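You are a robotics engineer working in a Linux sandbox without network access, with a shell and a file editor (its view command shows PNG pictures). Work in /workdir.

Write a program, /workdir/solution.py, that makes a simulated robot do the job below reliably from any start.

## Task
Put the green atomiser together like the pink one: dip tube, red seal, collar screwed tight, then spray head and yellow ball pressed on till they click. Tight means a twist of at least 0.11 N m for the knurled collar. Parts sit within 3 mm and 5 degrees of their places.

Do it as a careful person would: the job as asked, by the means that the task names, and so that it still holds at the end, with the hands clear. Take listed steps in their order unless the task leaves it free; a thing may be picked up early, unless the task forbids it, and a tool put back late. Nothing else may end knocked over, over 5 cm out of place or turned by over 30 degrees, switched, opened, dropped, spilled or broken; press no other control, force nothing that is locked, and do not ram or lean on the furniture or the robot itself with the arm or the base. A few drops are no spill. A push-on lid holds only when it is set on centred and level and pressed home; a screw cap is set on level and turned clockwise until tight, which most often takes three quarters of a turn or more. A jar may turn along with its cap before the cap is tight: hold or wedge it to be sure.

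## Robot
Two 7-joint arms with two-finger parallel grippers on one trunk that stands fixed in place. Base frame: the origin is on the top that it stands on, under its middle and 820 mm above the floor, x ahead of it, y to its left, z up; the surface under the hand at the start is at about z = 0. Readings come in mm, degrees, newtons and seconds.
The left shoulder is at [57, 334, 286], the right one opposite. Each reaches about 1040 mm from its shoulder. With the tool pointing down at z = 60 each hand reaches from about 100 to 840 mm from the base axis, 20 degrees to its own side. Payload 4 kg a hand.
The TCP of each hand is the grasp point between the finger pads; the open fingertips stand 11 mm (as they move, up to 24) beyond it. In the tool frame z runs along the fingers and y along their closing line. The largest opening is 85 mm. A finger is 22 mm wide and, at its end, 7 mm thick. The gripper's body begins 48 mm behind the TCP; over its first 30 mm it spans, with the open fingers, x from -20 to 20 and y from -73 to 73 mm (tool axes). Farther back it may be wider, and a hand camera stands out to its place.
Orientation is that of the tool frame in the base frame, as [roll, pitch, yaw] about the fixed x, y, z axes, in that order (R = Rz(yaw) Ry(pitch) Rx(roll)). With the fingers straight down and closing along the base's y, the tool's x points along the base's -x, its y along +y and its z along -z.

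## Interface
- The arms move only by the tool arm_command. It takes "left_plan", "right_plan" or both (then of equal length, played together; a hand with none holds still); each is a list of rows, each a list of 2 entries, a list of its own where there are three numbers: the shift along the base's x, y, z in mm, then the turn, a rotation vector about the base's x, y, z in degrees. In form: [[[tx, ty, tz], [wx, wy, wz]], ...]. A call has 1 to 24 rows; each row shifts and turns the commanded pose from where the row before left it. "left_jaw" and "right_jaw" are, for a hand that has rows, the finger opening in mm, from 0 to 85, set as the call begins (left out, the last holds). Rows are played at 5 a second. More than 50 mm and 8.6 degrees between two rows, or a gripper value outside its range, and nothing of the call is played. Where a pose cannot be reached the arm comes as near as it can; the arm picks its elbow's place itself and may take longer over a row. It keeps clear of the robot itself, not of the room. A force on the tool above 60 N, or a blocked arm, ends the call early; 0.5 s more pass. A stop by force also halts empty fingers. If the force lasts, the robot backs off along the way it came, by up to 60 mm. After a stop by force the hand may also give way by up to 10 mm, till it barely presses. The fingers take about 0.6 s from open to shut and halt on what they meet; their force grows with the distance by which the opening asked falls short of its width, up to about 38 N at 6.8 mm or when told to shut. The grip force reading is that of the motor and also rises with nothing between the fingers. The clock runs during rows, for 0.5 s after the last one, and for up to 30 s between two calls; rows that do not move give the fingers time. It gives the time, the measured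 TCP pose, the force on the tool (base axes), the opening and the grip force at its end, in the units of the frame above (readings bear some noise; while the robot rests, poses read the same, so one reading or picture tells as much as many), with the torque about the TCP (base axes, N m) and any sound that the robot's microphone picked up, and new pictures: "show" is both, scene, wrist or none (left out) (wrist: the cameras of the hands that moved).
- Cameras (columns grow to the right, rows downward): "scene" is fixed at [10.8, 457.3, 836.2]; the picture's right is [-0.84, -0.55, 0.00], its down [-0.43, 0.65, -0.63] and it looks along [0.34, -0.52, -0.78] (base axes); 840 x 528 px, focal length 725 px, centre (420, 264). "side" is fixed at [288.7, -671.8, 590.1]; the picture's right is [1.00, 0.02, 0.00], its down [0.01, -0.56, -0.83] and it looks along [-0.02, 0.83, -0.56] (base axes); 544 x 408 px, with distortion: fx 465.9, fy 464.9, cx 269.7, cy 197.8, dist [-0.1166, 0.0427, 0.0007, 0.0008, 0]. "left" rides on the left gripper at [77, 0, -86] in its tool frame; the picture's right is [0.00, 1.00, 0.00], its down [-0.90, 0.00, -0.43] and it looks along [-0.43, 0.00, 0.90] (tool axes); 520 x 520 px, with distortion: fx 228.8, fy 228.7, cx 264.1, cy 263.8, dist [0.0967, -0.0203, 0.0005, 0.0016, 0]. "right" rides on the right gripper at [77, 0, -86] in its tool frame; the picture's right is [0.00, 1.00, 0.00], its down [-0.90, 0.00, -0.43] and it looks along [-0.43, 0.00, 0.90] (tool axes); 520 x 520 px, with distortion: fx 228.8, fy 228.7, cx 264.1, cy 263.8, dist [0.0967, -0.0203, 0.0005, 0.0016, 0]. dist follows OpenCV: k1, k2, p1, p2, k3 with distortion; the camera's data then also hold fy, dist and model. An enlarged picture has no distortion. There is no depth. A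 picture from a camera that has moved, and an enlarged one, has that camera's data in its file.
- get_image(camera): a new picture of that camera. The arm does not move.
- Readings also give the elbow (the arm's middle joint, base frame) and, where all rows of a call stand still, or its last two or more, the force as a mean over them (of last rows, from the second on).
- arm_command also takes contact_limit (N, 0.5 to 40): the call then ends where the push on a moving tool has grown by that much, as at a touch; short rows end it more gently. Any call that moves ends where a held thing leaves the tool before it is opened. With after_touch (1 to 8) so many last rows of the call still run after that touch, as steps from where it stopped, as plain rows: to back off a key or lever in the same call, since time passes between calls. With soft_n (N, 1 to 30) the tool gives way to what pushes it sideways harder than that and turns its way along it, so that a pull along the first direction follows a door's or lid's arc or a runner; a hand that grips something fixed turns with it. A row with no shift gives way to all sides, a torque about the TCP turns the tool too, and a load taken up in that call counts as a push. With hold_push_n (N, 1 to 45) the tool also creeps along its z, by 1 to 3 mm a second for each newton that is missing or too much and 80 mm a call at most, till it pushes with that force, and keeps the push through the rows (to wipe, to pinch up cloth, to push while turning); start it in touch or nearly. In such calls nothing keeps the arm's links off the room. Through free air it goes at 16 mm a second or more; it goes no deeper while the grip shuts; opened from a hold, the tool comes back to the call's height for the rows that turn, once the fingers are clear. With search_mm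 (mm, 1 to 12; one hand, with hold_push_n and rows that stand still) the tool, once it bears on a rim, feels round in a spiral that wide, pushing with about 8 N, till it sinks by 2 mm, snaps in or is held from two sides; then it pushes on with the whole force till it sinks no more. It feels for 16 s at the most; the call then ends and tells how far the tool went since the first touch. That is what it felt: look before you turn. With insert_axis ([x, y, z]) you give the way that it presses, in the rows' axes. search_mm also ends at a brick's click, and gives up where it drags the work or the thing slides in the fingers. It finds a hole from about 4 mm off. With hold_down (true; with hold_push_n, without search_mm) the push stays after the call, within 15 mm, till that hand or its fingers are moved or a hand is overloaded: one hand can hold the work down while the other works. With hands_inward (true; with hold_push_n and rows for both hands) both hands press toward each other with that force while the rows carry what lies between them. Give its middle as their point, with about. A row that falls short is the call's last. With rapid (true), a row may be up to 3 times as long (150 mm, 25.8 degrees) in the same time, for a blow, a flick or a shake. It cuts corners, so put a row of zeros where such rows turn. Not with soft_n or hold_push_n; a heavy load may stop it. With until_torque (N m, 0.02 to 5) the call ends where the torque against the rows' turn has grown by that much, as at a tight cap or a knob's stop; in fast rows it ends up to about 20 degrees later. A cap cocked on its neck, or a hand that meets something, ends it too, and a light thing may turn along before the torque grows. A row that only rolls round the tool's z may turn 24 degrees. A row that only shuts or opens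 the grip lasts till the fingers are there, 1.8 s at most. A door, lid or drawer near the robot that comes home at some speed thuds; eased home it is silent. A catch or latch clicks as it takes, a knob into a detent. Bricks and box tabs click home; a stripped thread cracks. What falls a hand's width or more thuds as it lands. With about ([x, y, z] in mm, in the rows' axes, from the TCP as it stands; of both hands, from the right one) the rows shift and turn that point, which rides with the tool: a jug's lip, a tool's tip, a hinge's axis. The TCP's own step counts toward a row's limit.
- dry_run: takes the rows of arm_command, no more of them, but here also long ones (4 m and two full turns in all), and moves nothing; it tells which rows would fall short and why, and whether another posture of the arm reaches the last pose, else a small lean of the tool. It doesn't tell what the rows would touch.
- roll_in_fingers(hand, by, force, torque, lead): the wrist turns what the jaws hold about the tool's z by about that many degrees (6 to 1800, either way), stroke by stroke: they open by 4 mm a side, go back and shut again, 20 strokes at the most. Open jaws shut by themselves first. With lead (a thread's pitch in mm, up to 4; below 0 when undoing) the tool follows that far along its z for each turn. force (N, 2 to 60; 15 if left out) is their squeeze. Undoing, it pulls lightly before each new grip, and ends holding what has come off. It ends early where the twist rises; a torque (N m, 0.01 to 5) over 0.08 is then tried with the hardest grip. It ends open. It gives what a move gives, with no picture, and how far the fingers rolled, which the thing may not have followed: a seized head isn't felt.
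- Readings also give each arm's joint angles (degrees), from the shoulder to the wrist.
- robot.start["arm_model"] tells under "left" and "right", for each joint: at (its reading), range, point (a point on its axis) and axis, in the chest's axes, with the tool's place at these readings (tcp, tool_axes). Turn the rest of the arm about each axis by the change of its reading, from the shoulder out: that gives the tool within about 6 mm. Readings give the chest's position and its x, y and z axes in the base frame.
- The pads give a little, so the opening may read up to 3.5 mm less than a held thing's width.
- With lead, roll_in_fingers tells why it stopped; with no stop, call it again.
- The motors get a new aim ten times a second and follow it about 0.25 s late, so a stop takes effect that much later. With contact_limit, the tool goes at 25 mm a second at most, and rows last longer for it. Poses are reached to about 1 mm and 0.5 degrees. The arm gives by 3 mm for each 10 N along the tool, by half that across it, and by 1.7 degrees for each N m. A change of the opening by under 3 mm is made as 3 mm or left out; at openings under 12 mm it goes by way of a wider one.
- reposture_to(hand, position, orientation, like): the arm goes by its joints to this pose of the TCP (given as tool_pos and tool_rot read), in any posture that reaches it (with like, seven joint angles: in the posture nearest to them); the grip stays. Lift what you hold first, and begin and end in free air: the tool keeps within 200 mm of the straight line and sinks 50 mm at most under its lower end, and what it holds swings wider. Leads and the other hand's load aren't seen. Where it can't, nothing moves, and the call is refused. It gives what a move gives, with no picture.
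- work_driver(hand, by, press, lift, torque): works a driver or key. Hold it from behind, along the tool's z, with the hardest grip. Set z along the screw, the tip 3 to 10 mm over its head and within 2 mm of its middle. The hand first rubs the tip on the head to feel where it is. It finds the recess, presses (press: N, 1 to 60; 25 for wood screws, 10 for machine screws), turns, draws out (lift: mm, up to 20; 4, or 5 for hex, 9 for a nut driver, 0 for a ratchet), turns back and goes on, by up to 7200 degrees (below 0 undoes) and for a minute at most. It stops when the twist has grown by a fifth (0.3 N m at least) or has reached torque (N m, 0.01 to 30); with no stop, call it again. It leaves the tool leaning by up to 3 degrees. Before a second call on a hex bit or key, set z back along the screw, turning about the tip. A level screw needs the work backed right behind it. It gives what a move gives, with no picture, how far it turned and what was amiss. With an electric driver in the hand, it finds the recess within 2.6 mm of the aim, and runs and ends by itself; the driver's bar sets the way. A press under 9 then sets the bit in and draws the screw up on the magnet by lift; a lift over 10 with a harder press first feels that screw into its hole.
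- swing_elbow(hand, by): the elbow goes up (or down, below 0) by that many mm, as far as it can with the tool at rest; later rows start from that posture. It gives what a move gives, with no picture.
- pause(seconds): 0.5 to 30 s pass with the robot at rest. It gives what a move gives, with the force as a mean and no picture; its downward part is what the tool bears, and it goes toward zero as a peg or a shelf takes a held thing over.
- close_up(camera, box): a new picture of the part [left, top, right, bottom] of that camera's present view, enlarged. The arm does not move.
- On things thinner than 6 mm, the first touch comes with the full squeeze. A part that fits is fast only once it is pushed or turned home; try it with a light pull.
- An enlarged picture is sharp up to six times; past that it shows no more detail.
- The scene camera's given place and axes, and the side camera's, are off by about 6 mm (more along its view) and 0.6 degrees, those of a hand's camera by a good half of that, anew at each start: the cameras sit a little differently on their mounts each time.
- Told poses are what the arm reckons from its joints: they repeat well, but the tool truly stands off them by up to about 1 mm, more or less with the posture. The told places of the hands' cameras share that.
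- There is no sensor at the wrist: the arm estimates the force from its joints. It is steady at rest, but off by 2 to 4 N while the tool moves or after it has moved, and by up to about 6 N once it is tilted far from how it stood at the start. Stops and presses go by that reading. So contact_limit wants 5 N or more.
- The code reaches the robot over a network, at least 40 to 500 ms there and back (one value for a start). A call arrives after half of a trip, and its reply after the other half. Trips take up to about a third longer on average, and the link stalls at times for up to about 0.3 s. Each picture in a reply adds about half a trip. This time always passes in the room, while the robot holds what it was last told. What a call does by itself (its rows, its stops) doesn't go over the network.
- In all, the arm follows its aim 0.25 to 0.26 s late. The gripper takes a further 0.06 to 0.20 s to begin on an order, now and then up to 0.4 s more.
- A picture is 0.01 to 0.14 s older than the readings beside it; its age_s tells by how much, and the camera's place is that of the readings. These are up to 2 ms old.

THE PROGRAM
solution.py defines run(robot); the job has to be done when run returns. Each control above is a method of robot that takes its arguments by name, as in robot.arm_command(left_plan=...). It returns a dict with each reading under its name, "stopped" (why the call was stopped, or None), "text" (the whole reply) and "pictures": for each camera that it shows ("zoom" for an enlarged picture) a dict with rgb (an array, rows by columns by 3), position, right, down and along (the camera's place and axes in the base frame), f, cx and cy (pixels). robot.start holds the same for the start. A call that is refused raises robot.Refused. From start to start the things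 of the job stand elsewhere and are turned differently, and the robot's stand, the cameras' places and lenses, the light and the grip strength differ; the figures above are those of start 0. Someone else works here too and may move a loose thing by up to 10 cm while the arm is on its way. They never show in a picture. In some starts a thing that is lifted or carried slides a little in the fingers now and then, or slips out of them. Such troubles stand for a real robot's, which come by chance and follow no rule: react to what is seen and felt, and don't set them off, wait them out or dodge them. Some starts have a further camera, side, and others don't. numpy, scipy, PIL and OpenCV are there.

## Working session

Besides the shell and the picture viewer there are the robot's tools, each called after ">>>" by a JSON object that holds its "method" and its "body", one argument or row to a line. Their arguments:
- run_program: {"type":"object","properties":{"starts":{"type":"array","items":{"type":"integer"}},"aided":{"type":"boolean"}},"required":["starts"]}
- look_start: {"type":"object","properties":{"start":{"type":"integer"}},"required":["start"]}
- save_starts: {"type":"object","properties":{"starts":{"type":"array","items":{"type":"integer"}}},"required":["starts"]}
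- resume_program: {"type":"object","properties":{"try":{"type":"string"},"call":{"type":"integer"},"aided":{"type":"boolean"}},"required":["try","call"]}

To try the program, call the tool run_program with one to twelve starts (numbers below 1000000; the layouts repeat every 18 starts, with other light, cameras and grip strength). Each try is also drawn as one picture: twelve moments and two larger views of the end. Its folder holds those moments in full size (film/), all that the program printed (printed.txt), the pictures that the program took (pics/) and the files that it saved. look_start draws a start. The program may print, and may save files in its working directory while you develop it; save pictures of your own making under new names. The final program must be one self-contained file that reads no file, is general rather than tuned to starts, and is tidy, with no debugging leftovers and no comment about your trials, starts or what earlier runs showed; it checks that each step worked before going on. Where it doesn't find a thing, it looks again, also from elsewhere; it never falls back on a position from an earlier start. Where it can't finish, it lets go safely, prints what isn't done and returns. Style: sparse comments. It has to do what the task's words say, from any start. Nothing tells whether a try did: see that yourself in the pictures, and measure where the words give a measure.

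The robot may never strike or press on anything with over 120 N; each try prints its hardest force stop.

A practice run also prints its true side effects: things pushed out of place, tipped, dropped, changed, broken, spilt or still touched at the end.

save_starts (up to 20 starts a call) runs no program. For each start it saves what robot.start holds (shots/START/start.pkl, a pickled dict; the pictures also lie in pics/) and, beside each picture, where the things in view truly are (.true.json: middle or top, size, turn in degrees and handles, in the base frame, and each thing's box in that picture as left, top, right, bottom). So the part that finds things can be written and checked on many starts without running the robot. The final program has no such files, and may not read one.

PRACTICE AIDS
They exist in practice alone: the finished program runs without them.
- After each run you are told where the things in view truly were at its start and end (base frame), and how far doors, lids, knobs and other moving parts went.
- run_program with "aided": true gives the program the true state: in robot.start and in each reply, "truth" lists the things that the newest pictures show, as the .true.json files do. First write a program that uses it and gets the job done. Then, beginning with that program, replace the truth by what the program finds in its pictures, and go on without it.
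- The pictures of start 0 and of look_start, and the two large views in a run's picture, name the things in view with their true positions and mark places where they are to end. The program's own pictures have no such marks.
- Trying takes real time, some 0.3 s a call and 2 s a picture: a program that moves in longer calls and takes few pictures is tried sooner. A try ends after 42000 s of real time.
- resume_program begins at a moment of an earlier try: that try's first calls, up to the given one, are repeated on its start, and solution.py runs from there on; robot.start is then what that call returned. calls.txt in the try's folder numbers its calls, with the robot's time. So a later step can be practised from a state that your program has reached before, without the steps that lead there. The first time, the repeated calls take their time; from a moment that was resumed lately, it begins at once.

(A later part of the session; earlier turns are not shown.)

View /workdir/v/scenes0.png

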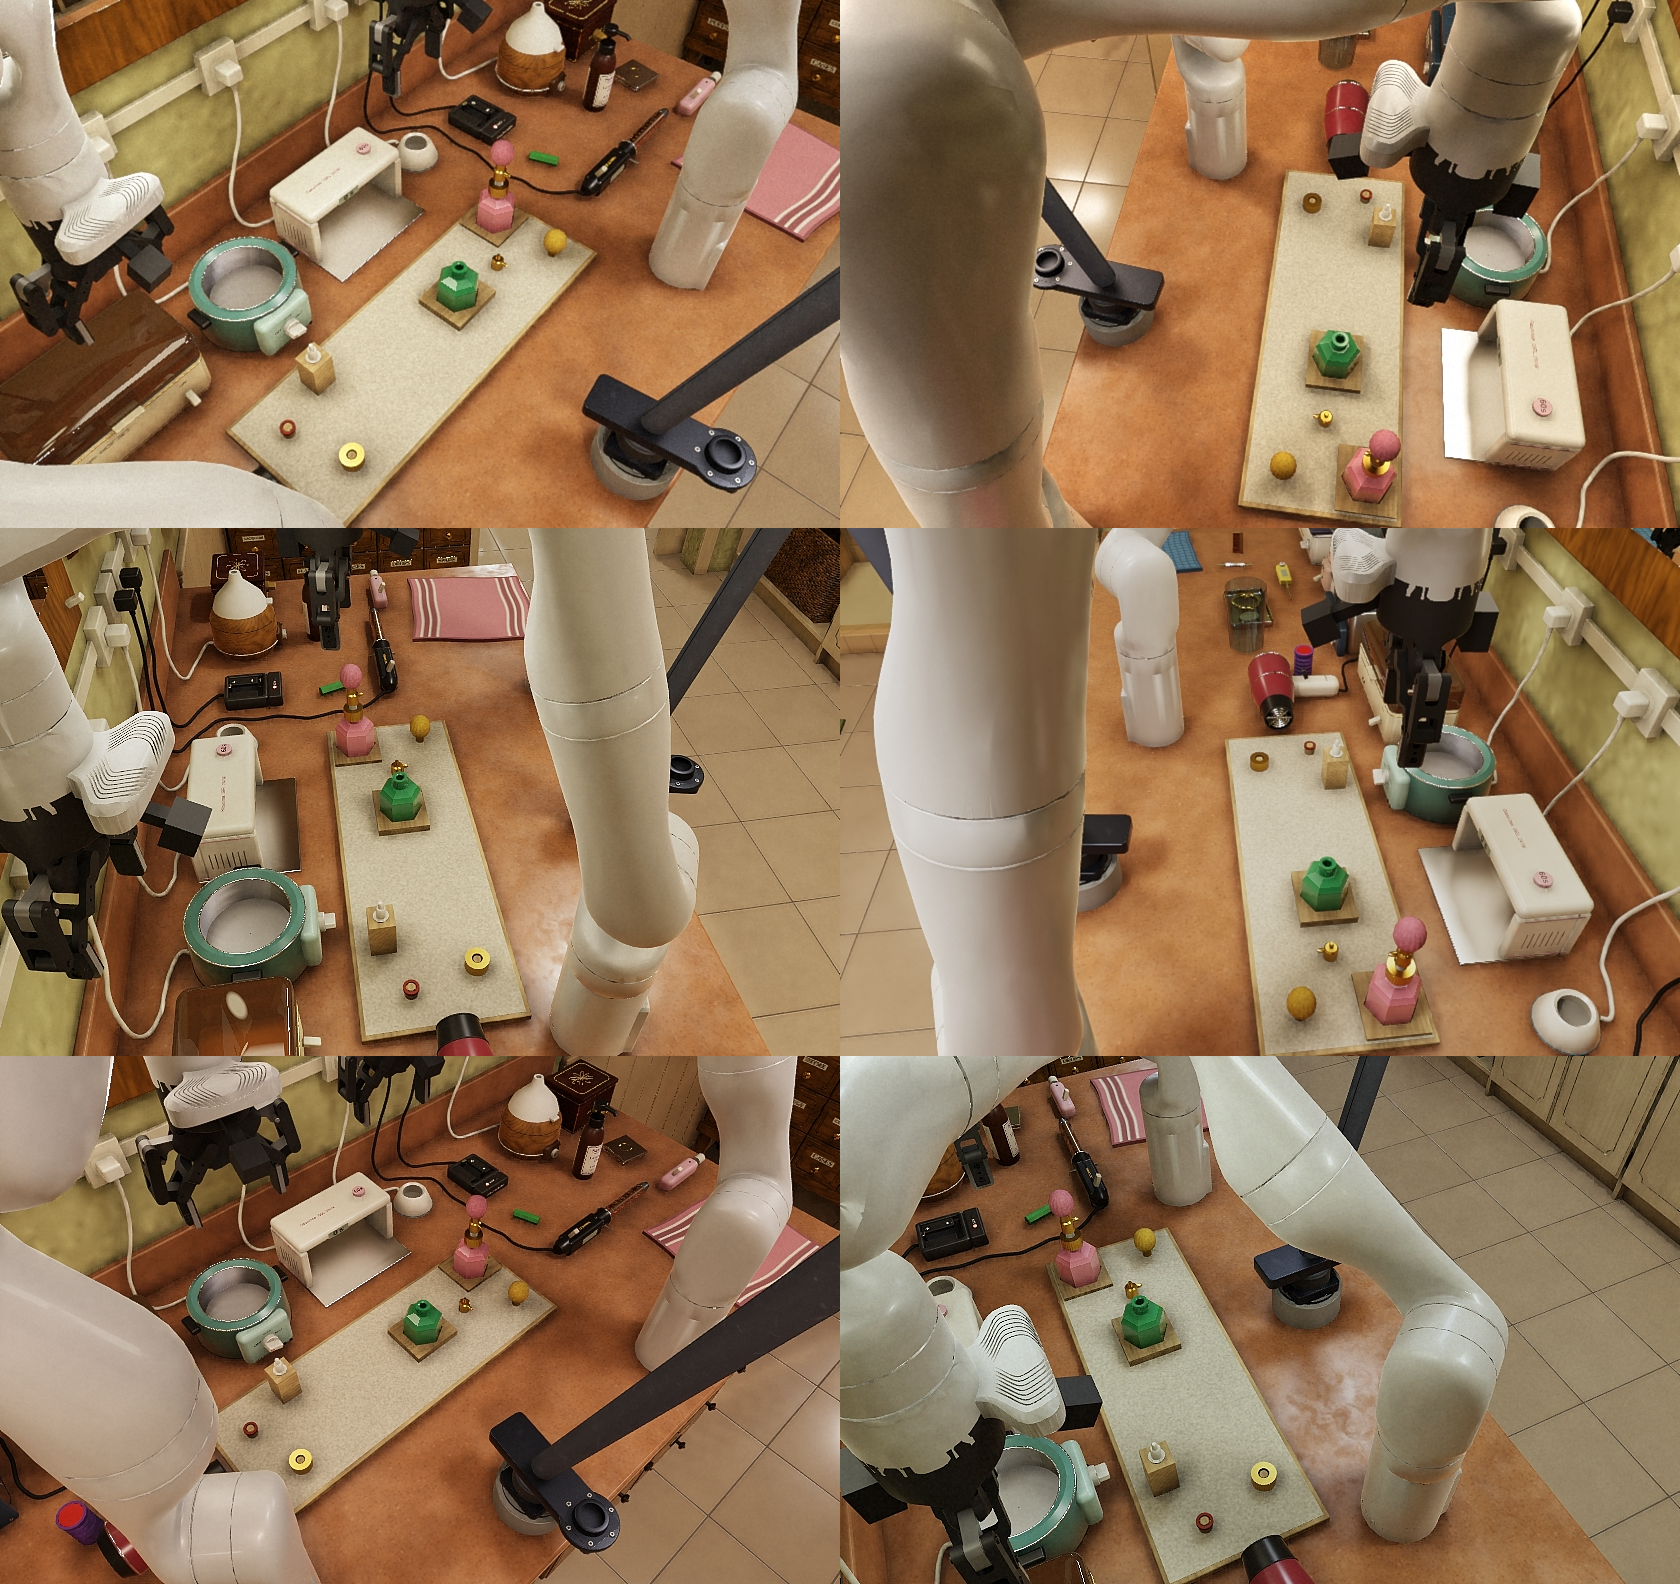

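View /workdir/v/scenes1.png

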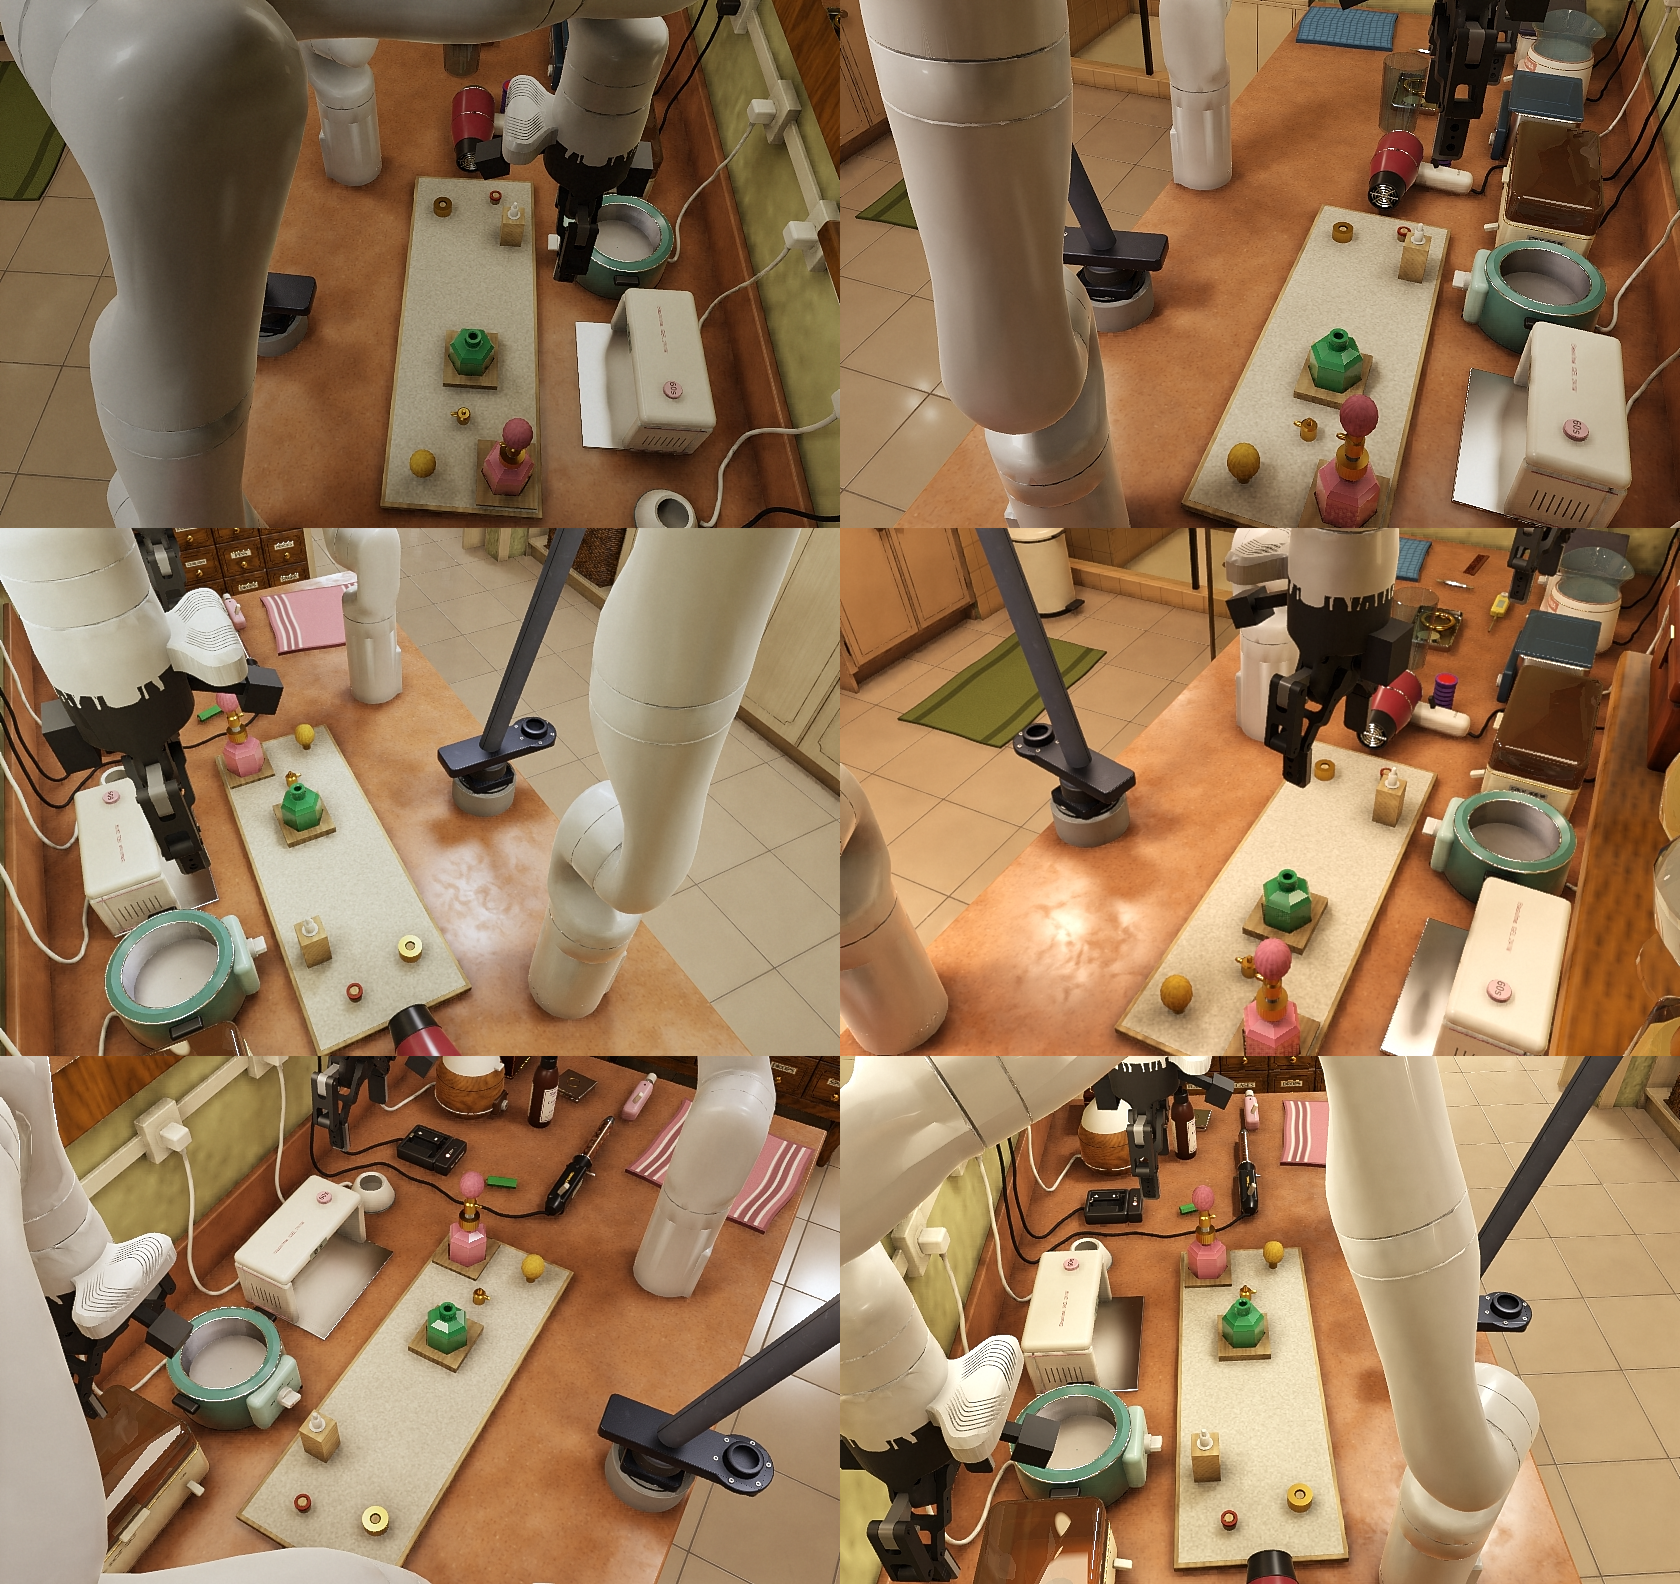

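```bash
cd /workdir; cat > lib0.py <<'E'
import numpy as np, cv2, pickle
from scipy.spatial.transform import Rotation as Rot

def rot(r): return Rot.from_euler('xyz', r, degrees=True).as_matrix()
DOWN = np.diag([-1.,1.,-1.])
def Rz(a): return Rot.from_euler('z', a, degrees=True).as_matrix()
def Ry(a): return Rot.from_euler('y', a, degrees=True).as_matrix()
def Rx(a): return Rot.from_euler('x', a, degrees=True).as_matrix()
class B:
    def __init__(s, robot):
        s.r=robot; s.last=robot.start
        s.p={h:np.array(robot.start[h+'_tool_pos'],float) for h in ('left','right')}
        s.R={h:rot(robot.start[h+'_tool_rot']) for h in ('left','right')}
        s.n=0
    def go(s,h,p,R=None,step=40,jaw=None,**kw):
        p=np.array(p,float); R=s.R[h] if R is None else R
        d=p-s.p[h]; w=Rot.from_matrix(R@s.R[h].T).as_rotvec(degrees=True)
        n=int(max(1,np.ceil(np.linalg.norm(d)/step),np.ceil(np.linalg.norm(w)/8)))
        rows=[[list(d/n),list(w/n)]]*n
        while rows:
            a={h+'_plan':rows[:24]}; rows=rows[24:]
            if jaw is not None: a[h+'_jaw']=jaw
            o=s.r.arm_command(**a,**kw)
        s.p[h]=p; s.R[h]=R; s.last=o
        s.show(h,o)
        return o
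    def show(s,h,o):
        print(o['t'],h,o[h+'_tool_pos'],o[h+'_tool_rot'],'F',o[h+'_force'],'T',o[h+'_ft_torque'],'gap',o[h+'_finger_gap'],o[h+'_grip_force'],o['stopped'])
        return o
    def pix(s,pic,P):
        d=np.array(P,float)-pic['position']
        x,y,z=d@np.array(pic['right']),d@np.array(pic['down']),d@np.array(pic['along'])
        x/=z;y/=z
        if 'dist' in pic:
            k1,k2,p1,p2,k3=pic['dist']; r2=x*x+y*y; g=1+k1*r2+k2*r2*r2+k3*r2**3
            x,y=x*g+2*p1*x*y+p2*(r2+2*x*x),y*g+p1*(r2+2*y*y)+2*p2*x*y
        return pic['cx']+pic['f']*x,pic['cy']+pic.get('fy',pic['f'])*y
    def zoom(s,h,P,half,name):
        pic=s.r.get_image(camera=h)['pictures'][h]
        u,v=s.pix(pic,P)
        o=s.r.close_up(camera=h,box=[int(u-half),int(v-half),int(u+half),int(v+half)])
        z=o['pictures']['zoom']
        pickle.dump((pic,z,o.get('truth')),open(f'{name}.pkl','wb'))
        print(name,{k:v for k,v in z.items() if k!='rgb'},z['rgb'].shape, o['t'])
        return z
E
cat lib0.py > solution.py; cat >> solution.py <<'E'
def run(robot):
    b=B(robot)
    print(robot.start['truth'])
    T={t['name']:np.array(t['centre'],float) for t in robot.start['truth']['things']} if isinstance(robot.start['truth'],dict) else {t['name']:np.array(t['centre'],float) for t in robot.start['truth']}
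    def view(h,P,dist,pitch,name,half,yaw=0):
        R=Rz(yaw)@Ry(-pitch)@DOWN
        cam=R@np.array([77,0,-86.]); al=R@np.array([-.43,0,.9])
        p=P-al*dist-cam
        b.go(h,[p[0],p[1],max(p[2],200)],R); b.go(h,p,R)
        b.zoom(h,P,half,name)
        b.go(h,[p[0],p[1],max(p[2],200)],R)
    view('left',T['dip tube']+[0,0,25],200,20,'tube',44)
    view('left',T['neck seal'],200,10,'seal',44)
    view('left',T['knurled collar'],200,10,'collar',44)
    view('right',T['spray head'],200,10,'head',44,20)
    view('right',T['squeeze ball'],200,20,'ball',44)
    view('right',T['green atomiser bottle']+[0,0,15],200,20,'bottle',55)
    view('right',T['finished pink atomiser']+[0,0,30],220,35,'pink',70,-20)
E
```

```text
(no output)
```

>>> {"method": "run_program", "body": {
  "starts": [8],
  "aided": true
}}

```text
start 8: the program crashed; ended at 3 s after 4 calls; force stops 0; side effects: none; picture: runs/002_start8/film.png
truly, at the start (base frame, mm): dip tube middle [333.0, 169.0, 56.0], turned -89.0 degrees; neck seal middle [307.0, 243.0, 26.0], turned -89.0 degrees; knurled collar middle [222.0, 217.0, 21.0], turned -89.0 degrees; spray head middle [273.0, -137.0, 26.0], turned -89.0 degrees; squeeze ball middle [230.0, -212.0, 36.0], turned -89.0 degrees; wax warmer plug middle [630.0, 209.0, 260.0], turned -89.0 degrees; make-up lamp switch middle [635.0, -80.0, 375.0], turned to 50.0 degrees (shut 0.0, open 50.0); nail lamp button middle [524.0, -118.0, 109.0], slid to -0.0 (shut 0.0, open 3.0); toothbrush charger plug middle [638.0, -190.0, 260.0], turned -89.0 degrees; nail lamp plug middle [634.0, 10.0, 260.0], turned -89.0 degrees; roller heater lid middle [494.0, 372.0, 102.0], turned to -0.0 degrees (shut 0.0, open 95.0); wax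 heat dial middle [401.0, 145.0, 40.0], turned to 0.0 degrees (shut 0.0, open 140.0); finished pink atomiser middle [335.0, -206.0, 92.0], turned -89.0 degrees; green atomiser bottle middle [282.0, -52.0, 49.0], turned -89.0 degrees; wax warmer middle [489.0, 147.0, 38.0], turned -89.0 degrees; roller heater switch middle [425.0, 296.0, 28.0], turned to -0.0 degrees (shut 0.0, open 50.0)
truly, at the end (base frame, mm): dip tube middle [333.0, 169.0, 56.0], turned -89.0 degrees; neck seal middle [307.0, 243.0, 26.0], turned -89.0 degrees; knurled collar middle [222.0, 217.0, 21.0], turned -89.0 degrees; spray head middle [273.0, -137.0, 26.0], turned -89.0 degrees; squeeze ball middle [230.0, -212.0, 36.0], turned -89.0 degrees; wax heat dial middle [401.0, 145.0, 40.0], turned to 0.0 degrees (shut 0.0, open 140.0); atomiser work board middle [276.0, 18.0, 35.0], turned -89.0 degrees; roller heater switch middle [425.0, 296.0, 28.0], turned to -0.0 degrees (shut 0.0, open 50.0); wax warmer middle [489.0, 147.0, 38.0], turned -89.0 degrees; green atomiser bottle middle [282.0, -52.0, 49.0], turned -89.0 degrees; hair dryer middle [305.0, 383.0, 36.0], turned -89.0 degrees; make-up lamp switch middle [635.0, -80.0, 375.0], turned to 50.0 degrees (shut 0.0, open 50.0); roller heater lid middle [494.0, 372.0, 102.0], turned to -0.0 degrees (shut 0.0, open 95.0); nail lamp button middle [524.0, -118.0, 109.0], slid to -0.0 (shut 0.0, open 3.0); toothbrush charger plug middle [638.0, -190.0, 260.0], turned -89.0 degrees; nail lamp plug middle [634.0, 10.0, 260.0], turned -89.0 degrees
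truly, parts that move: make-up lamp switch turns from 0 (shut) to 50 (open) degrees: 50 at the start, 50 to 50 on the way, 50 at the end; nail lamp button slides from 0 (shut) to 3 (open) mm: -0 at the start, -0 to -0 on the way, -0 at the end; roller heater lid turns from 0 (shut) to 95 (open) degrees: -0 at the start, -0 to -0 on the way, -0 at the end; wax heat dial turns from 0 (shut) to 140 (open) degrees: 0 at the start, 0 to 0 on the way, 0 at the end; roller heater switch turns from 0 (shut) to 50 (open) degrees: -0 at the start, -0 to -0 on the way, -0 at the end; hair dryer switch turns from 0 (shut) to 50 (open) degrees: -0 at the start, -0 to -0 on the way, -0 at the end
.0, 50.0]}, {'name': 'nail lamp button', 'centre': [524.0, -118.0, 109.0], 'handles': [[524.0, -118.0, 112.0]], 'moves': 'slides', 'axis': [0.0, 0.0, -1.0], 'now': -0.0, 'shut_open': [0.0, 3.0]}, {'name': 'toothbrush charger plug', 'centre': [638.0, -190.0, 260.0], 'size': [26.0, 22.0, 28.0], 'yaw': -89.0, 'tilt': 90, 'foot_top_z': [249.0, 271.0]}, {'name': 'nail lamp plug', 'centre': [634.0, 10.0, 260.0], 'size': [26.0, 22.0, 28.0], 'yaw': -89.0, 'tilt': 90, 'foot_top_z': [249.0, 271.0]}, {'name': 'roller heater lid', 'centre': [494.0, 372.0, 102.0], 'handles': [[425.0, 371.0, 74.0]], 'moves': 'turns', 'axis': [-0.02, 1.0, 0.0], 'pivot': [554.0, 373.0, 71.0], 'now': -0.0, 'shut_open': [0.0, 95.0]}, {'name': 'wax heat dial', 'centre': [401.0, 145.0, 40.0], 'handles': [[396.0, 145.0, 40.0]], 'moves': 'turns', 'axis': [1.0, 0.02, 0.0], 'pivot': [410.0, 145.0, 40.0], 'now': 0.0, 'shut_open': [0.0, 140.0]}, {'name': 'finished pink atomiser', 'centre': [335.0, -206.0, 92.0], 'size': [52.0, 60.0, 160.0], 'yaw': -89.0, 'tilt': 0, 'foot_top_z': [12.0, 172.0]}, {'name': 'green atomiser bottle', 'centre':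 [282.0, -52.0, 49.0], 'size': [52.0, 60.0, 74.0], 'yaw': -89.0, 'tilt': 0, 'foot_top_z': [12.0, 86.0]}, {'name': 'wax warmer', 'centre': [489.0, 147.0, 38.0], 'size': [172.0, 158.0, 75.0], 'yaw': -89.0, 'tilt': 0, 'foot_top_z': [0.0, 75.0]}, {'name': 'roller heater switch', 'centre': [425.0, 296.0, 28.0], 'handles': [[420.0, 296.0, 26.0]], 'moves': 'turns', 'axis': [-0.02, 1.0, 0.0], 'pivot': [436.0, 296.0, 33.0], 'now': -0.0, 'shut_open': [0.0, 50.0]}]
1.9 left [291.7, 169.0, 200.7] [-179.9, 20.0, -179.9] F [-0.5, -2.0, 2.2] T [0.28, -0.03, -0.1] gap 85.3 0.0 None
3.0 left [292.0, 169.1, 166.0] [180.0, 19.8, 180.0] F [-0.4, 1.1, 1.9] T [-0.09, 0.12, -0.41] gap 85.3 0.1 None
Traceback (most recent call last):
  File "solution.py", line 57, in run
    view('left',T['dip tube']+[0,0,25],200,20,'tube',44)
    ~~~~^^^^^^^^^^^^^^^^^^^^^^^^^^^^^^^^^^^^^^^^^^^^^^^^
  File "solution.py", line 55, in view
    b.zoom(h,P,half,name)
    ~~~~~~^^^^^^^^^^^^^^^
  File "solution.py", line 44, in zoom
    print(name,{k:v for k,v in z.items() if k!='rgb'},z['rgb'].shape, o['t'])
                                                                      ~^^^^^
KeyError: 't'
```

```bash
cd /workdir; sed -i "s/,z\['rgb'\].shape, o\['t'\])/,z['rgb'].shape, list(o))/" lib0.py solution.py; sed -i "/print(robot.start\['truth'\])/d" solution.py; ls runs/002_start8 runs/002_start8/*; cat runs/002_start8/calls.txt
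```

```text
runs/002_start8/calls.txt
runs/002_start8/film.png
runs/002_start8/printed.txt
runs/002_start8/solution.py
runs/002_start8/tube.pkl

runs/002_start8:
calls.txt
film
film.png
pics
printed.txt
solution.py
tube.pkl

runs/002_start8/film:
00_0s.png
01_0s.png
02_0s.png
03_0s.png
04_0s.png
05_0s.png
06_3s.png
07_3s.png
08_3s.png
09_3s.png
10_3s.png
11_3s.png

runs/002_start8/pics:
000_left.json
000_left.png
000_right.json
000_right.png
000_scene.json
000_scene.png
000_side.json
000_side.png
003_left.json
003_left.png
004_zoom.json
004_zoom.png
1 1.9 s arm_command
2 3.0 s arm_command
3 3.0 s get_image
4 3.1 s close_up
```

>>> {"method": "run_program", "body": {
  "starts": [8],
  "aided": true
}}

```text
start 8: the program ran to its end; ended at 30 s after 35 calls; force stops 0; side effects: none; picture: runs/003_start8/film.png
truly, at the start (base frame, mm): dip tube middle [333.0, 169.0, 56.0], turned -89.0 degrees; neck seal middle [307.0, 243.0, 26.0], turned -89.0 degrees; knurled collar middle [222.0, 217.0, 21.0], turned -89.0 degrees; spray head middle [273.0, -137.0, 26.0], turned -89.0 degrees; squeeze ball middle [230.0, -212.0, 36.0], turned -89.0 degrees; wax warmer plug middle [630.0, 209.0, 260.0], turned -89.0 degrees; make-up lamp switch middle [635.0, -80.0, 375.0], turned to 50.0 degrees (shut 0.0, open 50.0); nail lamp button middle [524.0, -118.0, 109.0], slid to -0.0 (shut 0.0, open 3.0); toothbrush charger plug middle [638.0, -190.0, 260.0], turned -89.0 degrees; nail lamp plug middle [634.0, 10.0, 260.0], turned -89.0 degrees; roller heater lid middle [494.0, 372.0, 102.0], turned to -0.0 degrees (shut 0.0, open 95.0); wax heat dial middle [401.0, 145.0, 40.0], turned to 0.0 degrees (shut 0.0, open 140.0); finished pink atomiser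 middle [335.0, -206.0, 92.0], turned -89.0 degrees; green atomiser bottle middle [282.0, -52.0, 49.0], turned -89.0 degrees; wax warmer middle [489.0, 147.0, 38.0], turned -89.0 degrees; roller heater switch middle [425.0, 296.0, 28.0], turned to -0.0 degrees (shut 0.0, open 50.0)
truly, at the end (base frame, mm): dip tube middle [333.0, 169.0, 56.0], turned -89.0 degrees; neck seal middle [307.0, 243.0, 26.0], turned -89.0 degrees; knurled collar middle [222.0, 217.0, 21.0], turned -89.0 degrees; spray head middle [273.0, -137.0, 26.0], turned -89.0 degrees; squeeze ball middle [230.0, -212.0, 36.0], turned -89.0 degrees; finished pink atomiser middle [335.0, -206.0, 92.0], turned -89.0 degrees; green atomiser bottle middle [282.0, -52.0, 49.0], turned -89.0 degrees; hair dryer middle [305.0, 383.0, 36.0], turned -89.0 degrees; wax heat dial middle [401.0, 145.0, 40.0], turned to 0.0 degrees (shut 0.0, open 140.0); curling wand switch middle [259.0, -378.0, 44.0], turned to -0.0 degrees (shut 0.0, open 50.0); hair dryer switch middle [321.0, 417.0, 48.0], turned to -0.0 degrees (shut 0.0, open 50.0); nail lamp button middle [524.0, -118.0, 109.0], slid to -0.0 (shut 0.0, open 3.0); atomiser work board middle [276.0, 18.0, 35.0], turned -89.0 degrees; roller heater switch middle [425.0, 296.0, 28.0], turned to -0.0 degrees (shut 0.0, open 50.0); rechargeable cell middle [364.0, -377.0, 8.0], turned -69.0 degrees; curling wand cord middle [522.0, -289.0, 49.0]
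truly, parts that move: make-up lamp switch turns from 0 (shut) to 50 (open) degrees: 50 at the start, 50 to 50 on the way, 50 at the end; nail lamp button slides from 0 (shut) to 3 (open) mm: -0 at the start, -0 to -0 on the way, -0 at the end; roller heater lid turns from 0 (shut) to 95 (open) degrees: -0 at the start, -0 to -0 on the way, -0 at the end; wax heat dial turns from 0 (shut) to 140 (open) degrees: 0 at the start, 0 to 0 on the way, 0 at the end; roller heater switch turns from 0 (shut) to 50 (open) degrees: -0 at the start, -0 to -0 on the way, -0 at the end; hair dryer switch turns from 0 (shut) to 50 (open) degrees: -0 at the start, -0 to -0 on the way, -0 at the end; curling wand switch turns from 0 (shut) to 50 (open) degrees: -0 at the start, -0 to -0 on the way, -0 at the end; roller drawer slides from 0 (shut) to 240 (open) mm: 0 at the start, 0 to 0 on the way, 0 at the end
76.9,  189.8]), 'right': array([-0.3487,  0.9373, -0.0032]), 'down': array([0.763 , 0.2858, 0.5798]), 'along': array([ 0.5443,  0.1997, -0.8148]), 'f': 1355.8, 'cx': 260.8, 'cy': 270.4, 'age_s': 0.077} (520, 520, 3) ['stopped', 'text', '5.93 times; it has an f, cx and cy of its own', 'truth', 'pictures']
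18.1 right [249.2, -146.3, 200.6] [-179.9, 10.0, -159.8] F [0.7, -2.4, 0.6] T [0.35, 0.14, 0.08] gap 85.3 0.0 None
19.4 right [189.5, -212.2, 200.2] [-179.9, 20.1, 179.9] F [-1.5, -1.7, 0.5] T [0.28, -0.16, 0.04] gap 85.3 0.1 None
20.2 right [189.6, -212.2, 200.2] [-179.9, 20.0, -180.0] F [-1.8, -1.4, 0.4] T [0.22, -0.17, 0.03] gap 85.3 0.1 None
ball {'position': array([  87.4, -212.3,  255.2]), 'right': array([-0.0019,  1.    , -0.0027]), 'down': array([0.7004, 0.0033, 0.7138]), 'along': array([ 7.138e-01, -5.000e-04, -7.004e-01]), 'f': 1356.9, 'cx': 260.8, 'cy': 563.0, 'age_s': 0.102} (520, 520, 3) ['stopped', 'text', '5.93 times; it has an f, cx and cy of its own', 'truth', 'pictures']
21.3 right [189.4, -212.2, 279.2] [179.9, 19.9, 180.0] F [-1.5, -0.5, 0.5] T [-0.06, -0.2, -0.08] gap 85.3 0.0 None
23.7 right [242.4, -52.8, 279.4] [-179.9, 20.0, 180.0] F [0.8, -0.9, 0.2] T [-0.05, 0.09, 0.06] gap 85.3 0.1 None
25.4 right [242.6, -52.2, 228.6] [-179.9, 20.0, 180.0] F [-1.7, 0.0, 0.4] T [0.0, -0.25, -0.03] gap 85.3 0.0 None
bottle {'position': array([140.3, -52.2, 283.5]), 'right': array([-0.0015,  1.    , -0.0026]), 'down': array([0.6999, 0.003 , 0.7143]), 'along': array([ 0.7143, -0.0008, -0.6999]), 'f': 1087.4, 'cx': 260.8, 'cy': 506.3, 'age_s': 0.074} (520, 520, 3) ['stopped', 'text', '4.75 times; it has an f, cx and cy of its own', 'truth', 'pictures']
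26.7 right [241.5, -51.5, 279.6] [180.0, 20.0, 180.0] F [-1.1, -0.5, 0.0] T [0.16, -0.2, -0.11] gap 85.3 0.0 None
28.0 right [262.1, -179.5, 283.1] [179.8, 35.1, 160.0] F [-1.5, 0.2, -0.7] T [-0.05, -0.07, 0.02] gap 85.3 0.1 None
28.8 right [261.8, -179.3, 283.0] [180.0, 35.1, 160.1] F [-1.6, 0.0, -0.4] T [0.05, -0.06, 0.03] gap 85.3 0.0 None
pink {'position': array([ 155.6, -141.1,  309.5]), 'right': array([ 3.380e-01,  9.411e-01, -8.000e-04]), 'down': array([ 0.4614, -0.1651,  0.8717]), 'along': array([ 0.8202, -0.295 , -0.4901]), 'f': 857.2, 'cx': 264.3, 'cy': 488.5, 'age_s': 0.073} (520, 520, 3) ['stopped', 'text', '3.75 times; it has an f, cx and cy of its own', 'truth', 'pictures']
29.8 right [261.8, -179.2, 282.9] [180.0, 35.1, 160.1] F [-1.5, 0.1, -0.4] T [0.04, -0.04, 0.02] gap 85.3 0.0 None
```

```bash
cd /workdir; grep -v "^[a-z]* {" runs/003_start8/printed.txt | head -30; cat > t3.py <<'E'
import pickle,cv2,numpy as np,sys
d=sys.argv[1]; names=sys.argv[3:]
ims=[pickle.load(open(f'{d}/{n}.pkl','rb'))[1]['rgb'][...,::-1] for n in names]
ims=[cv2.resize(i,(520,520)) for i in ims]
while len(ims)%3: ims.append(np.zeros_like(ims[0]))
cv2.imwrite(sys.argv[2],np.vstack([np.hstack(ims[i:i+3]) for i in range(0,len(ims),3)]))
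E
python3 t3.py runs/003_start8 v/a.png tube seal collar head ball bottle pink
```

```text
2.0 left [292.2, 169.2, 200.3] [-179.8, 20.1, 179.9] F [-0.5, -2.0, 2.3] T [0.3, 0.05, -0.16] gap 85.3 0.0 None
3.1 left [292.1, 168.9, 166.6] [-179.9, 20.0, 179.9] F [-0.9, -1.1, 2.5] T [0.13, 0.05, -0.3] gap 85.3 0.1 None
4.4 left [292.0, 169.1, 201.2] [-179.9, 20.1, 180.0] F [-1.4, -0.8, 0.4] T [0.18, -0.26, -0.15] gap 85.3 0.1 None
5.9 left [281.4, 243.1, 200.1] [179.9, 9.9, -179.9] F [-1.2, 0.9, -0.1] T [-0.08, -0.24, -0.38] gap 85.3 0.1 None
7.4 left [281.5, 242.7, 124.8] [179.9, 9.9, -179.9] F [-2.9, 0.3, 1.5] T [-0.13, -0.34, -0.1] gap 85.3 0.1 None
9.1 left [281.3, 242.5, 207.8] [179.9, 10.0, -179.9] F [-2.3, -0.9, -0.3] T [0.1, -0.46, -0.34] gap 85.3 0.1 None
10.2 left [197.0, 216.2, 207.6] [179.8, 10.2, -179.9] F [-0.5, -0.3, 1.7] T [0.13, -0.12, -0.34] gap 85.3 0.1 None
12.2 left [197.1, 215.6, 169.5] [179.9, 9.9, -179.9] F [-2.3, -0.6, 2.7] T [0.09, -0.18, -0.25] gap 85.3 0.0 None
13.6 left [196.9, 215.8, 257.2] [-180.0, 10.0, -179.9] F [-3.0, -0.6, 0.8] T [0.01, -0.52, -0.28] gap 85.3 0.0 None
15.5 right [249.0, -146.1, 201.0] [-179.9, 9.9, -160.2] F [-0.9, -0.7, 0.9] T [0.05, -0.08, 0.04] gap 85.3 0.1 None
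16.7 right [249.2, -145.4, 117.3] [-179.9, 9.8, -159.7] F [-0.3, -1.4, 0.7] T [0.22, 0.04, 0.1] gap 85.3 0.0 None
18.1 right [249.2, -146.3, 200.6] [-179.9, 10.0, -159.8] F [0.7, -2.4, 0.6] T [0.35, 0.14, 0.08] gap 85.3 0.0 None
19.4 right [189.5, -212.2, 200.2] [-179.9, 20.1, 179.9] F [-1.5, -1.7, 0.5] T [0.28, -0.16, 0.04] gap 85.3 0.1 None
20.2 right [189.6, -212.2, 200.2] [-179.9, 20.0, -180.0] F [-1.8, -1.4, 0.4] T [0.22, -0.17, 0.03] gap 85.3 0.1 None
21.3 right [189.4, -212.2, 279.2] [179.9, 19.9, 180.0] F [-1.5, -0.5, 0.5] T [-0.06, -0.2, -0.08] gap 85.3 0.0 None
23.7 right [242.4, -52.8, 279.4] [-179.9, 20.0, 180.0] F [0.8, -0.9, 0.2] T [-0.05, 0.09, 0.06] gap 85.3 0.1 None
25.4 right [242.6, -52.2, 228.6] [-179.9, 20.0, 180.0] F [-1.7, 0.0, 0.4] T [0.0, -0.25, -0.03] gap 85.3 0.0 None
26.7 right [241.5, -51.5, 279.6] [180.0, 20.0, 180.0] F [-1.1, -0.5, 0.0] T [0.16, -0.2, -0.11] gap 85.3 0.0 None
28.0 right [262.1, -179.5, 283.1] [179.8, 35.1, 160.0] F [-1.5, 0.2, -0.7] T [-0.05, -0.07, 0.02] gap 85.3 0.1 None
28.8 right [261.8, -179.3, 283.0] [180.0, 35.1, 160.1] F [-1.6, 0.0, -0.4] T [0.05, -0.06, 0.03] gap 85.3 0.0 None
29.8 right [261.8, -179.2, 282.9] [180.0, 35.1, 160.1] F [-1.5, 0.1, -0.4] T [0.04, -0.04, 0.02] gap 85.3 0.0 None
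```

View /workdir/v/a.png

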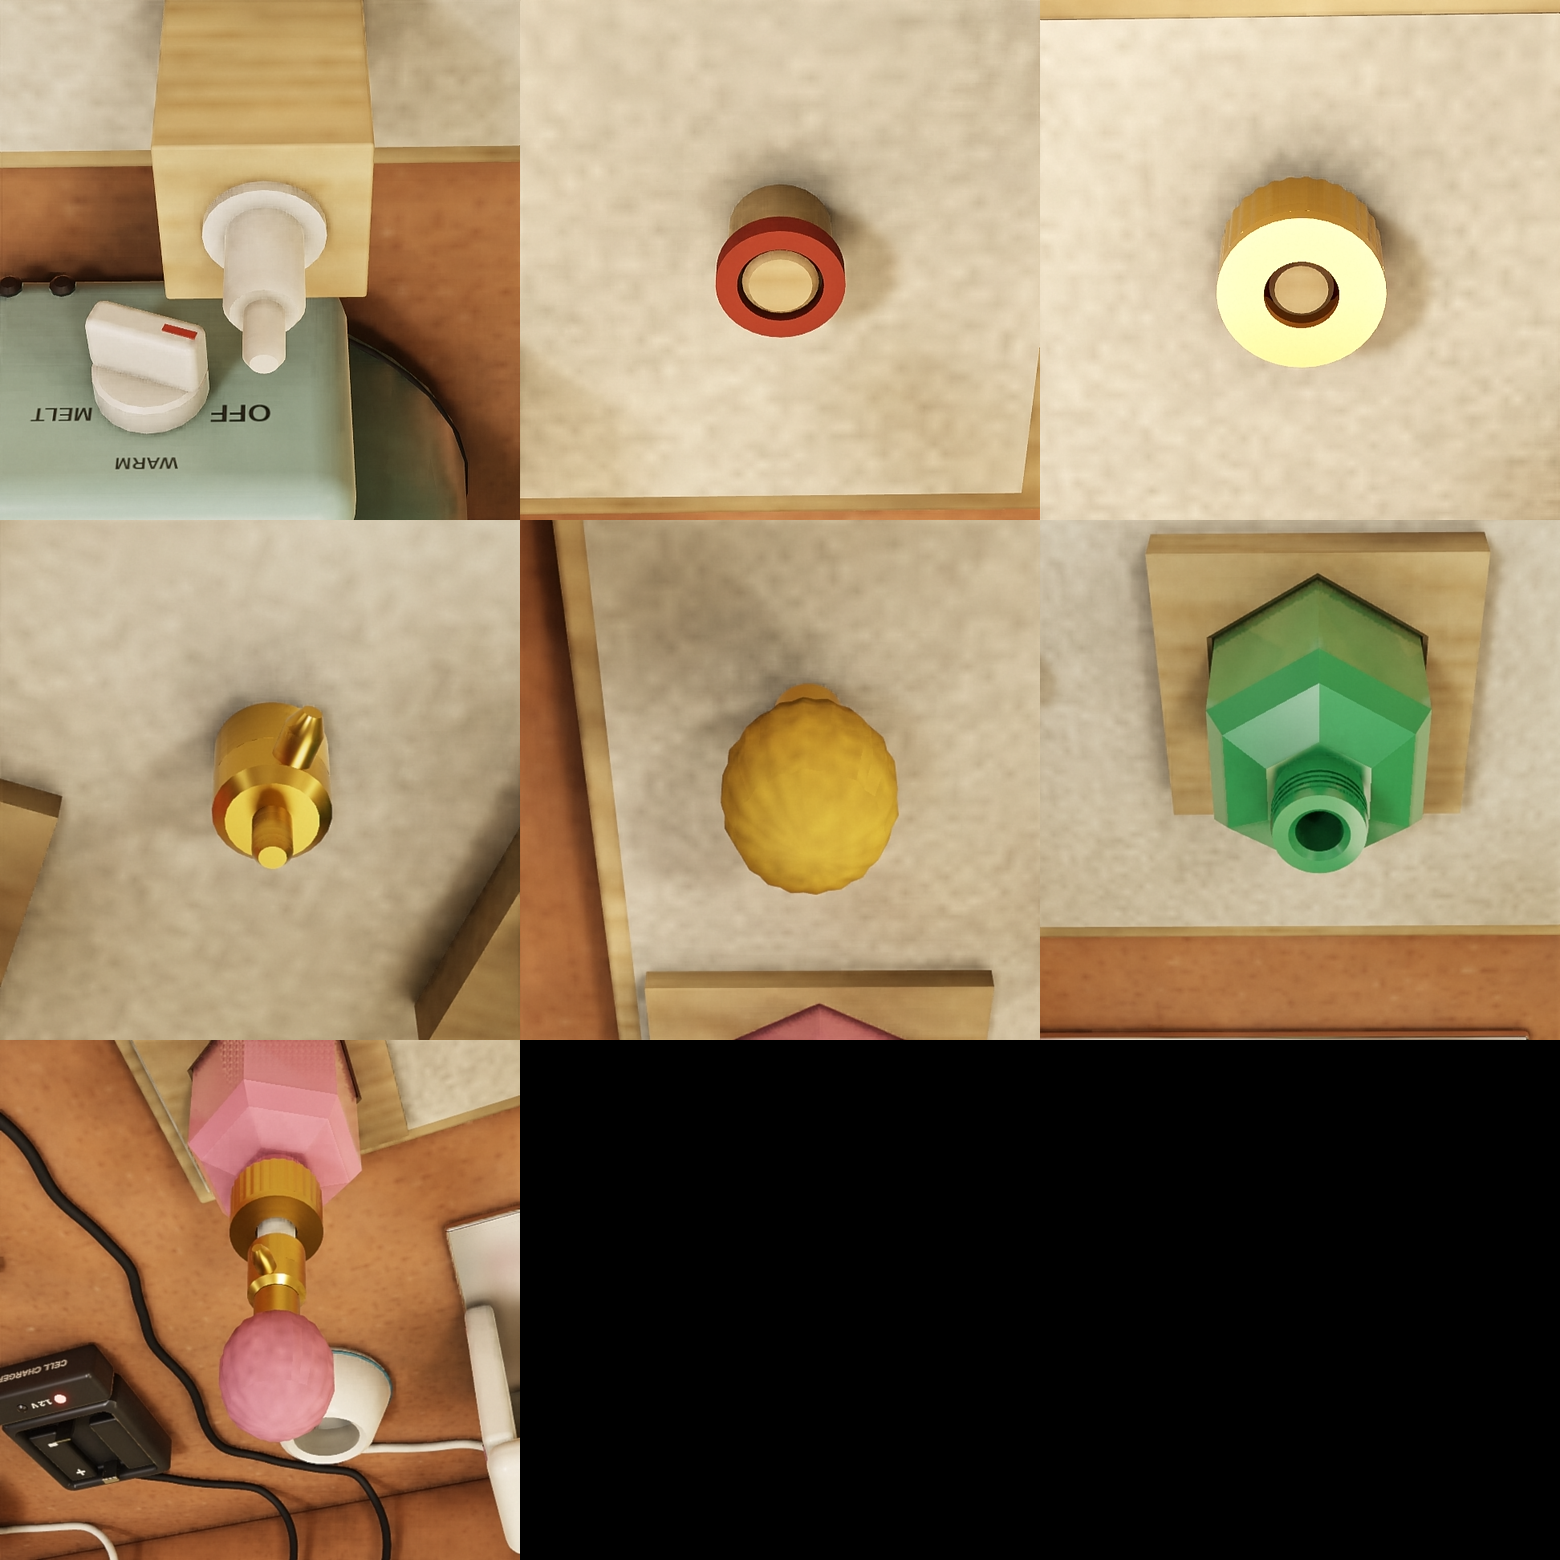

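```bash
cd /workdir; cat > lib0.py <<'E'
import numpy as np, cv2, pickle
from scipy.spatial.transform import Rotation as Rot

def rot(r): return Rot.from_euler('xyz', r, degrees=True).as_matrix()
DOWN = np.diag([-1.,1.,-1.])
def Rz(a): return Rot.from_euler('z', a, degrees=True).as_matrix()
def Ry(a): return Rot.from_euler('y', a, degrees=True).as_matrix()
def Rx(a): return Rot.from_euler('x', a, degrees=True).as_matrix()
def truth(o):
    t=o['truth']; t=t['things'] if isinstance(t,dict) else t
    return {x['name']:x for x in t}
class B:
    def __init__(s, robot):
        s.r=robot; s.last=robot.start; s.mount={}
        for h in ('left','right'):
            pic=robot.start.get('pictures',{}).get(h)
            if pic is None: pic=robot.get_image(camera=h)['pictures'][h]
            p,R=s.pose(h)
            s.mount[h]=(R.T@(pic['position']-p),R.T@np.array([pic['right'],pic['down'],pic['along']]).T,pic)
    def pose(s,h): return np.array(s.last[h+'_tool_pos'],float),rot(s.last[h+'_tool_rot'])
    def cmd(s,h,rows,jaw=None,**kw):
        a={h+'_plan':[[list(map(float,a)),list(map(float,b))] for a,b in rows]}
        if jaw is not None: a[h+'_jaw']=jaw
        s.last=s.r.arm_command(**a,**kw)
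        return s.show(h,s.last)
    def go(s,h,p,R=None,step=40,jaw=None,**kw):
        p0,R0=s.pose(h)
        p=np.array(p,float); R=R0 if R is None else R
        d=p-p0; w=Rot.from_matrix(R@R0.T).as_rotvec(degrees=True)
        n=int(max(1,np.ceil(np.linalg.norm(d)/step),np.ceil(np.linalg.norm(w)/8)))
        rows=[[d/n,w/n]]*n
        while rows:
            o=s.cmd(h,rows[:24],jaw,**kw); rows=rows[24:]
        print('     err',np.round(s.pose(h)[0]-p,1))
        return o
    def show(s,h,o):
        extra=[l for l in o['text'].split('\n') if not l.startswith(('left_','right_','t:','chest','truth'))]
        print(o['t'],h[0],o[h+'_tool_pos'],o[h+'_tool_rot'],'F',o[h+'_force'],'T',o[h+'_ft_torque'],'gap',o[h+'_finger_gap'],o[h+'_grip_force'],'J',np.round(o[h+'_joint angles']).astype(int).tolist(),o['stopped'],extra)
        return o
    def cam(s,h):
        p,R=s.pose(h); t,M,pic=s.mount[h]; A=R@M
        return dict(pic,position=p+R@t,right=A[:,0],down=A[:,1],along=A[:,2])
    def pix(s,pic,P):
        d=np.array(P,float)-pic['position']
        x,y,z=d@np.array(pic['right']),d@np.array(pic['down']),d@np.array(pic['along'])
        x/=z;y/=z
        if 'dist' in pic:
            k1,k2,p1,p2,k3=pic['dist']; r2=x*x+y*y; g=1+k1*r2+k2*r2*r2+k3*r2**3
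            x,y=x*g+2*p1*x*y+p2*(r2+2*x*x),y*g+p1*(r2+2*y*y)+2*p2*x*y
        return pic['cx']+pic['f']*x,pic['cy']+pic.get('fy',pic['f'])*y
    def zoom(s,h,P,half,name):
        pic=s.cam(h) if h in s.mount else s.r.start['pictures'][h] if h in s.r.start.get('pictures',{}) else s.r.get_image(camera=h)['pictures'][h]
        u,v=s.pix(pic,P)
        H,W=pic['rgb'].shape[:2]
        u=np.clip(u,half,W-half); v=np.clip(v,half,H-half)
        o=s.r.close_up(camera=h,box=[int(u-half),int(v-half),int(u+half),int(v+half)])
        z=o['pictures']['zoom']
        pickle.dump((s.pose(h) if h in s.mount else None,z,o.get('truth'),{k:v for k,v in s.last.items() if k not in('pictures','truth')}),open(f'{name}.pkl','wb'))
        return z
E
cat lib0.py > solution.py; cat >> solution.py <<'E'
def run(robot):
    b=B(robot)
    T={k:np.array(t['centre'],float) for k,t in truth(robot.start).items()}
    def view(h,P,dist,pitch,yaw,name,half,safe=220):
        R=Rz(yaw)@Ry(-pitch)@DOWN
        cam=R@np.array([77,0,-86.]); al=R@np.array([-.43,0,.9])
        p=P-al*dist-cam
        q=b.pose(h)[0]
        if q[2]<safe: b.go(h,[q[0],q[1],safe])
        b.go(h,[p[0],p[1],max(p[2],safe)],R); b.go(h,p,R)
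        b.zoom(h,P,half,name)
    b.go('left',[350,520,320],DOWN)
    N=T['green atomiser bottle']+[0,0,37]
    for i,(d,pt,yw) in enumerate([(150,0,30),(150,0,-30),(150,0,-90),(150,0,-150),(230,0,-60),(150,25,30),(150,-25,30)]):
        view('right',N,d,pt,yw,f'neck{i}',44,130)
    b.go('right',[300,-50,220],DOWN)
    view('right',T['dip tube']+[0,0,28],150,35,60,'tube0',44)
    view('right',T['dip tube']+[0,0,28],170,0,0,'tube1',44)
    view('right',T['neck seal'],190,20,60,'seal0',44)
    view('right',T['neck seal'],170,0,30,'seal1',44)
    view('right',T['knurled collar'],170,30,60,'collar0',44)
    view('right',T['knurled collar'],170,0,30,'collar1',44)
    b.zoom('scene',b.pose('right')[0]+[0,0,90],140,'hand0')
    b.zoom('side',b.pose('right')[0]+[0,0,90],90,'hand1')
    b.go('right',[300,100,260],DOWN)
    b.go('right',[350,-520,320],DOWN)
    b.go('left',[320,100,260],DOWN)
    view('left',T['spray head'],200,0,-10,'head0',44)
    view('left',T['spray head'],200,30,10,'head1',44)
    view('left',T['squeeze ball'],240,30,-30,'ball0',44)
    view('left',T['finished pink atomiser']+[0,0,30],220,50,-45,'pink0',54,260)
    b.zoom('side',T['finished pink atomiser']+[0,0,20],45,'pink1')
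    b.zoom('side',T['squeeze ball'],34,'ball1')
    b.zoom('side',T['spray head'],34,'head2')
E
```

```text
(no output)
```

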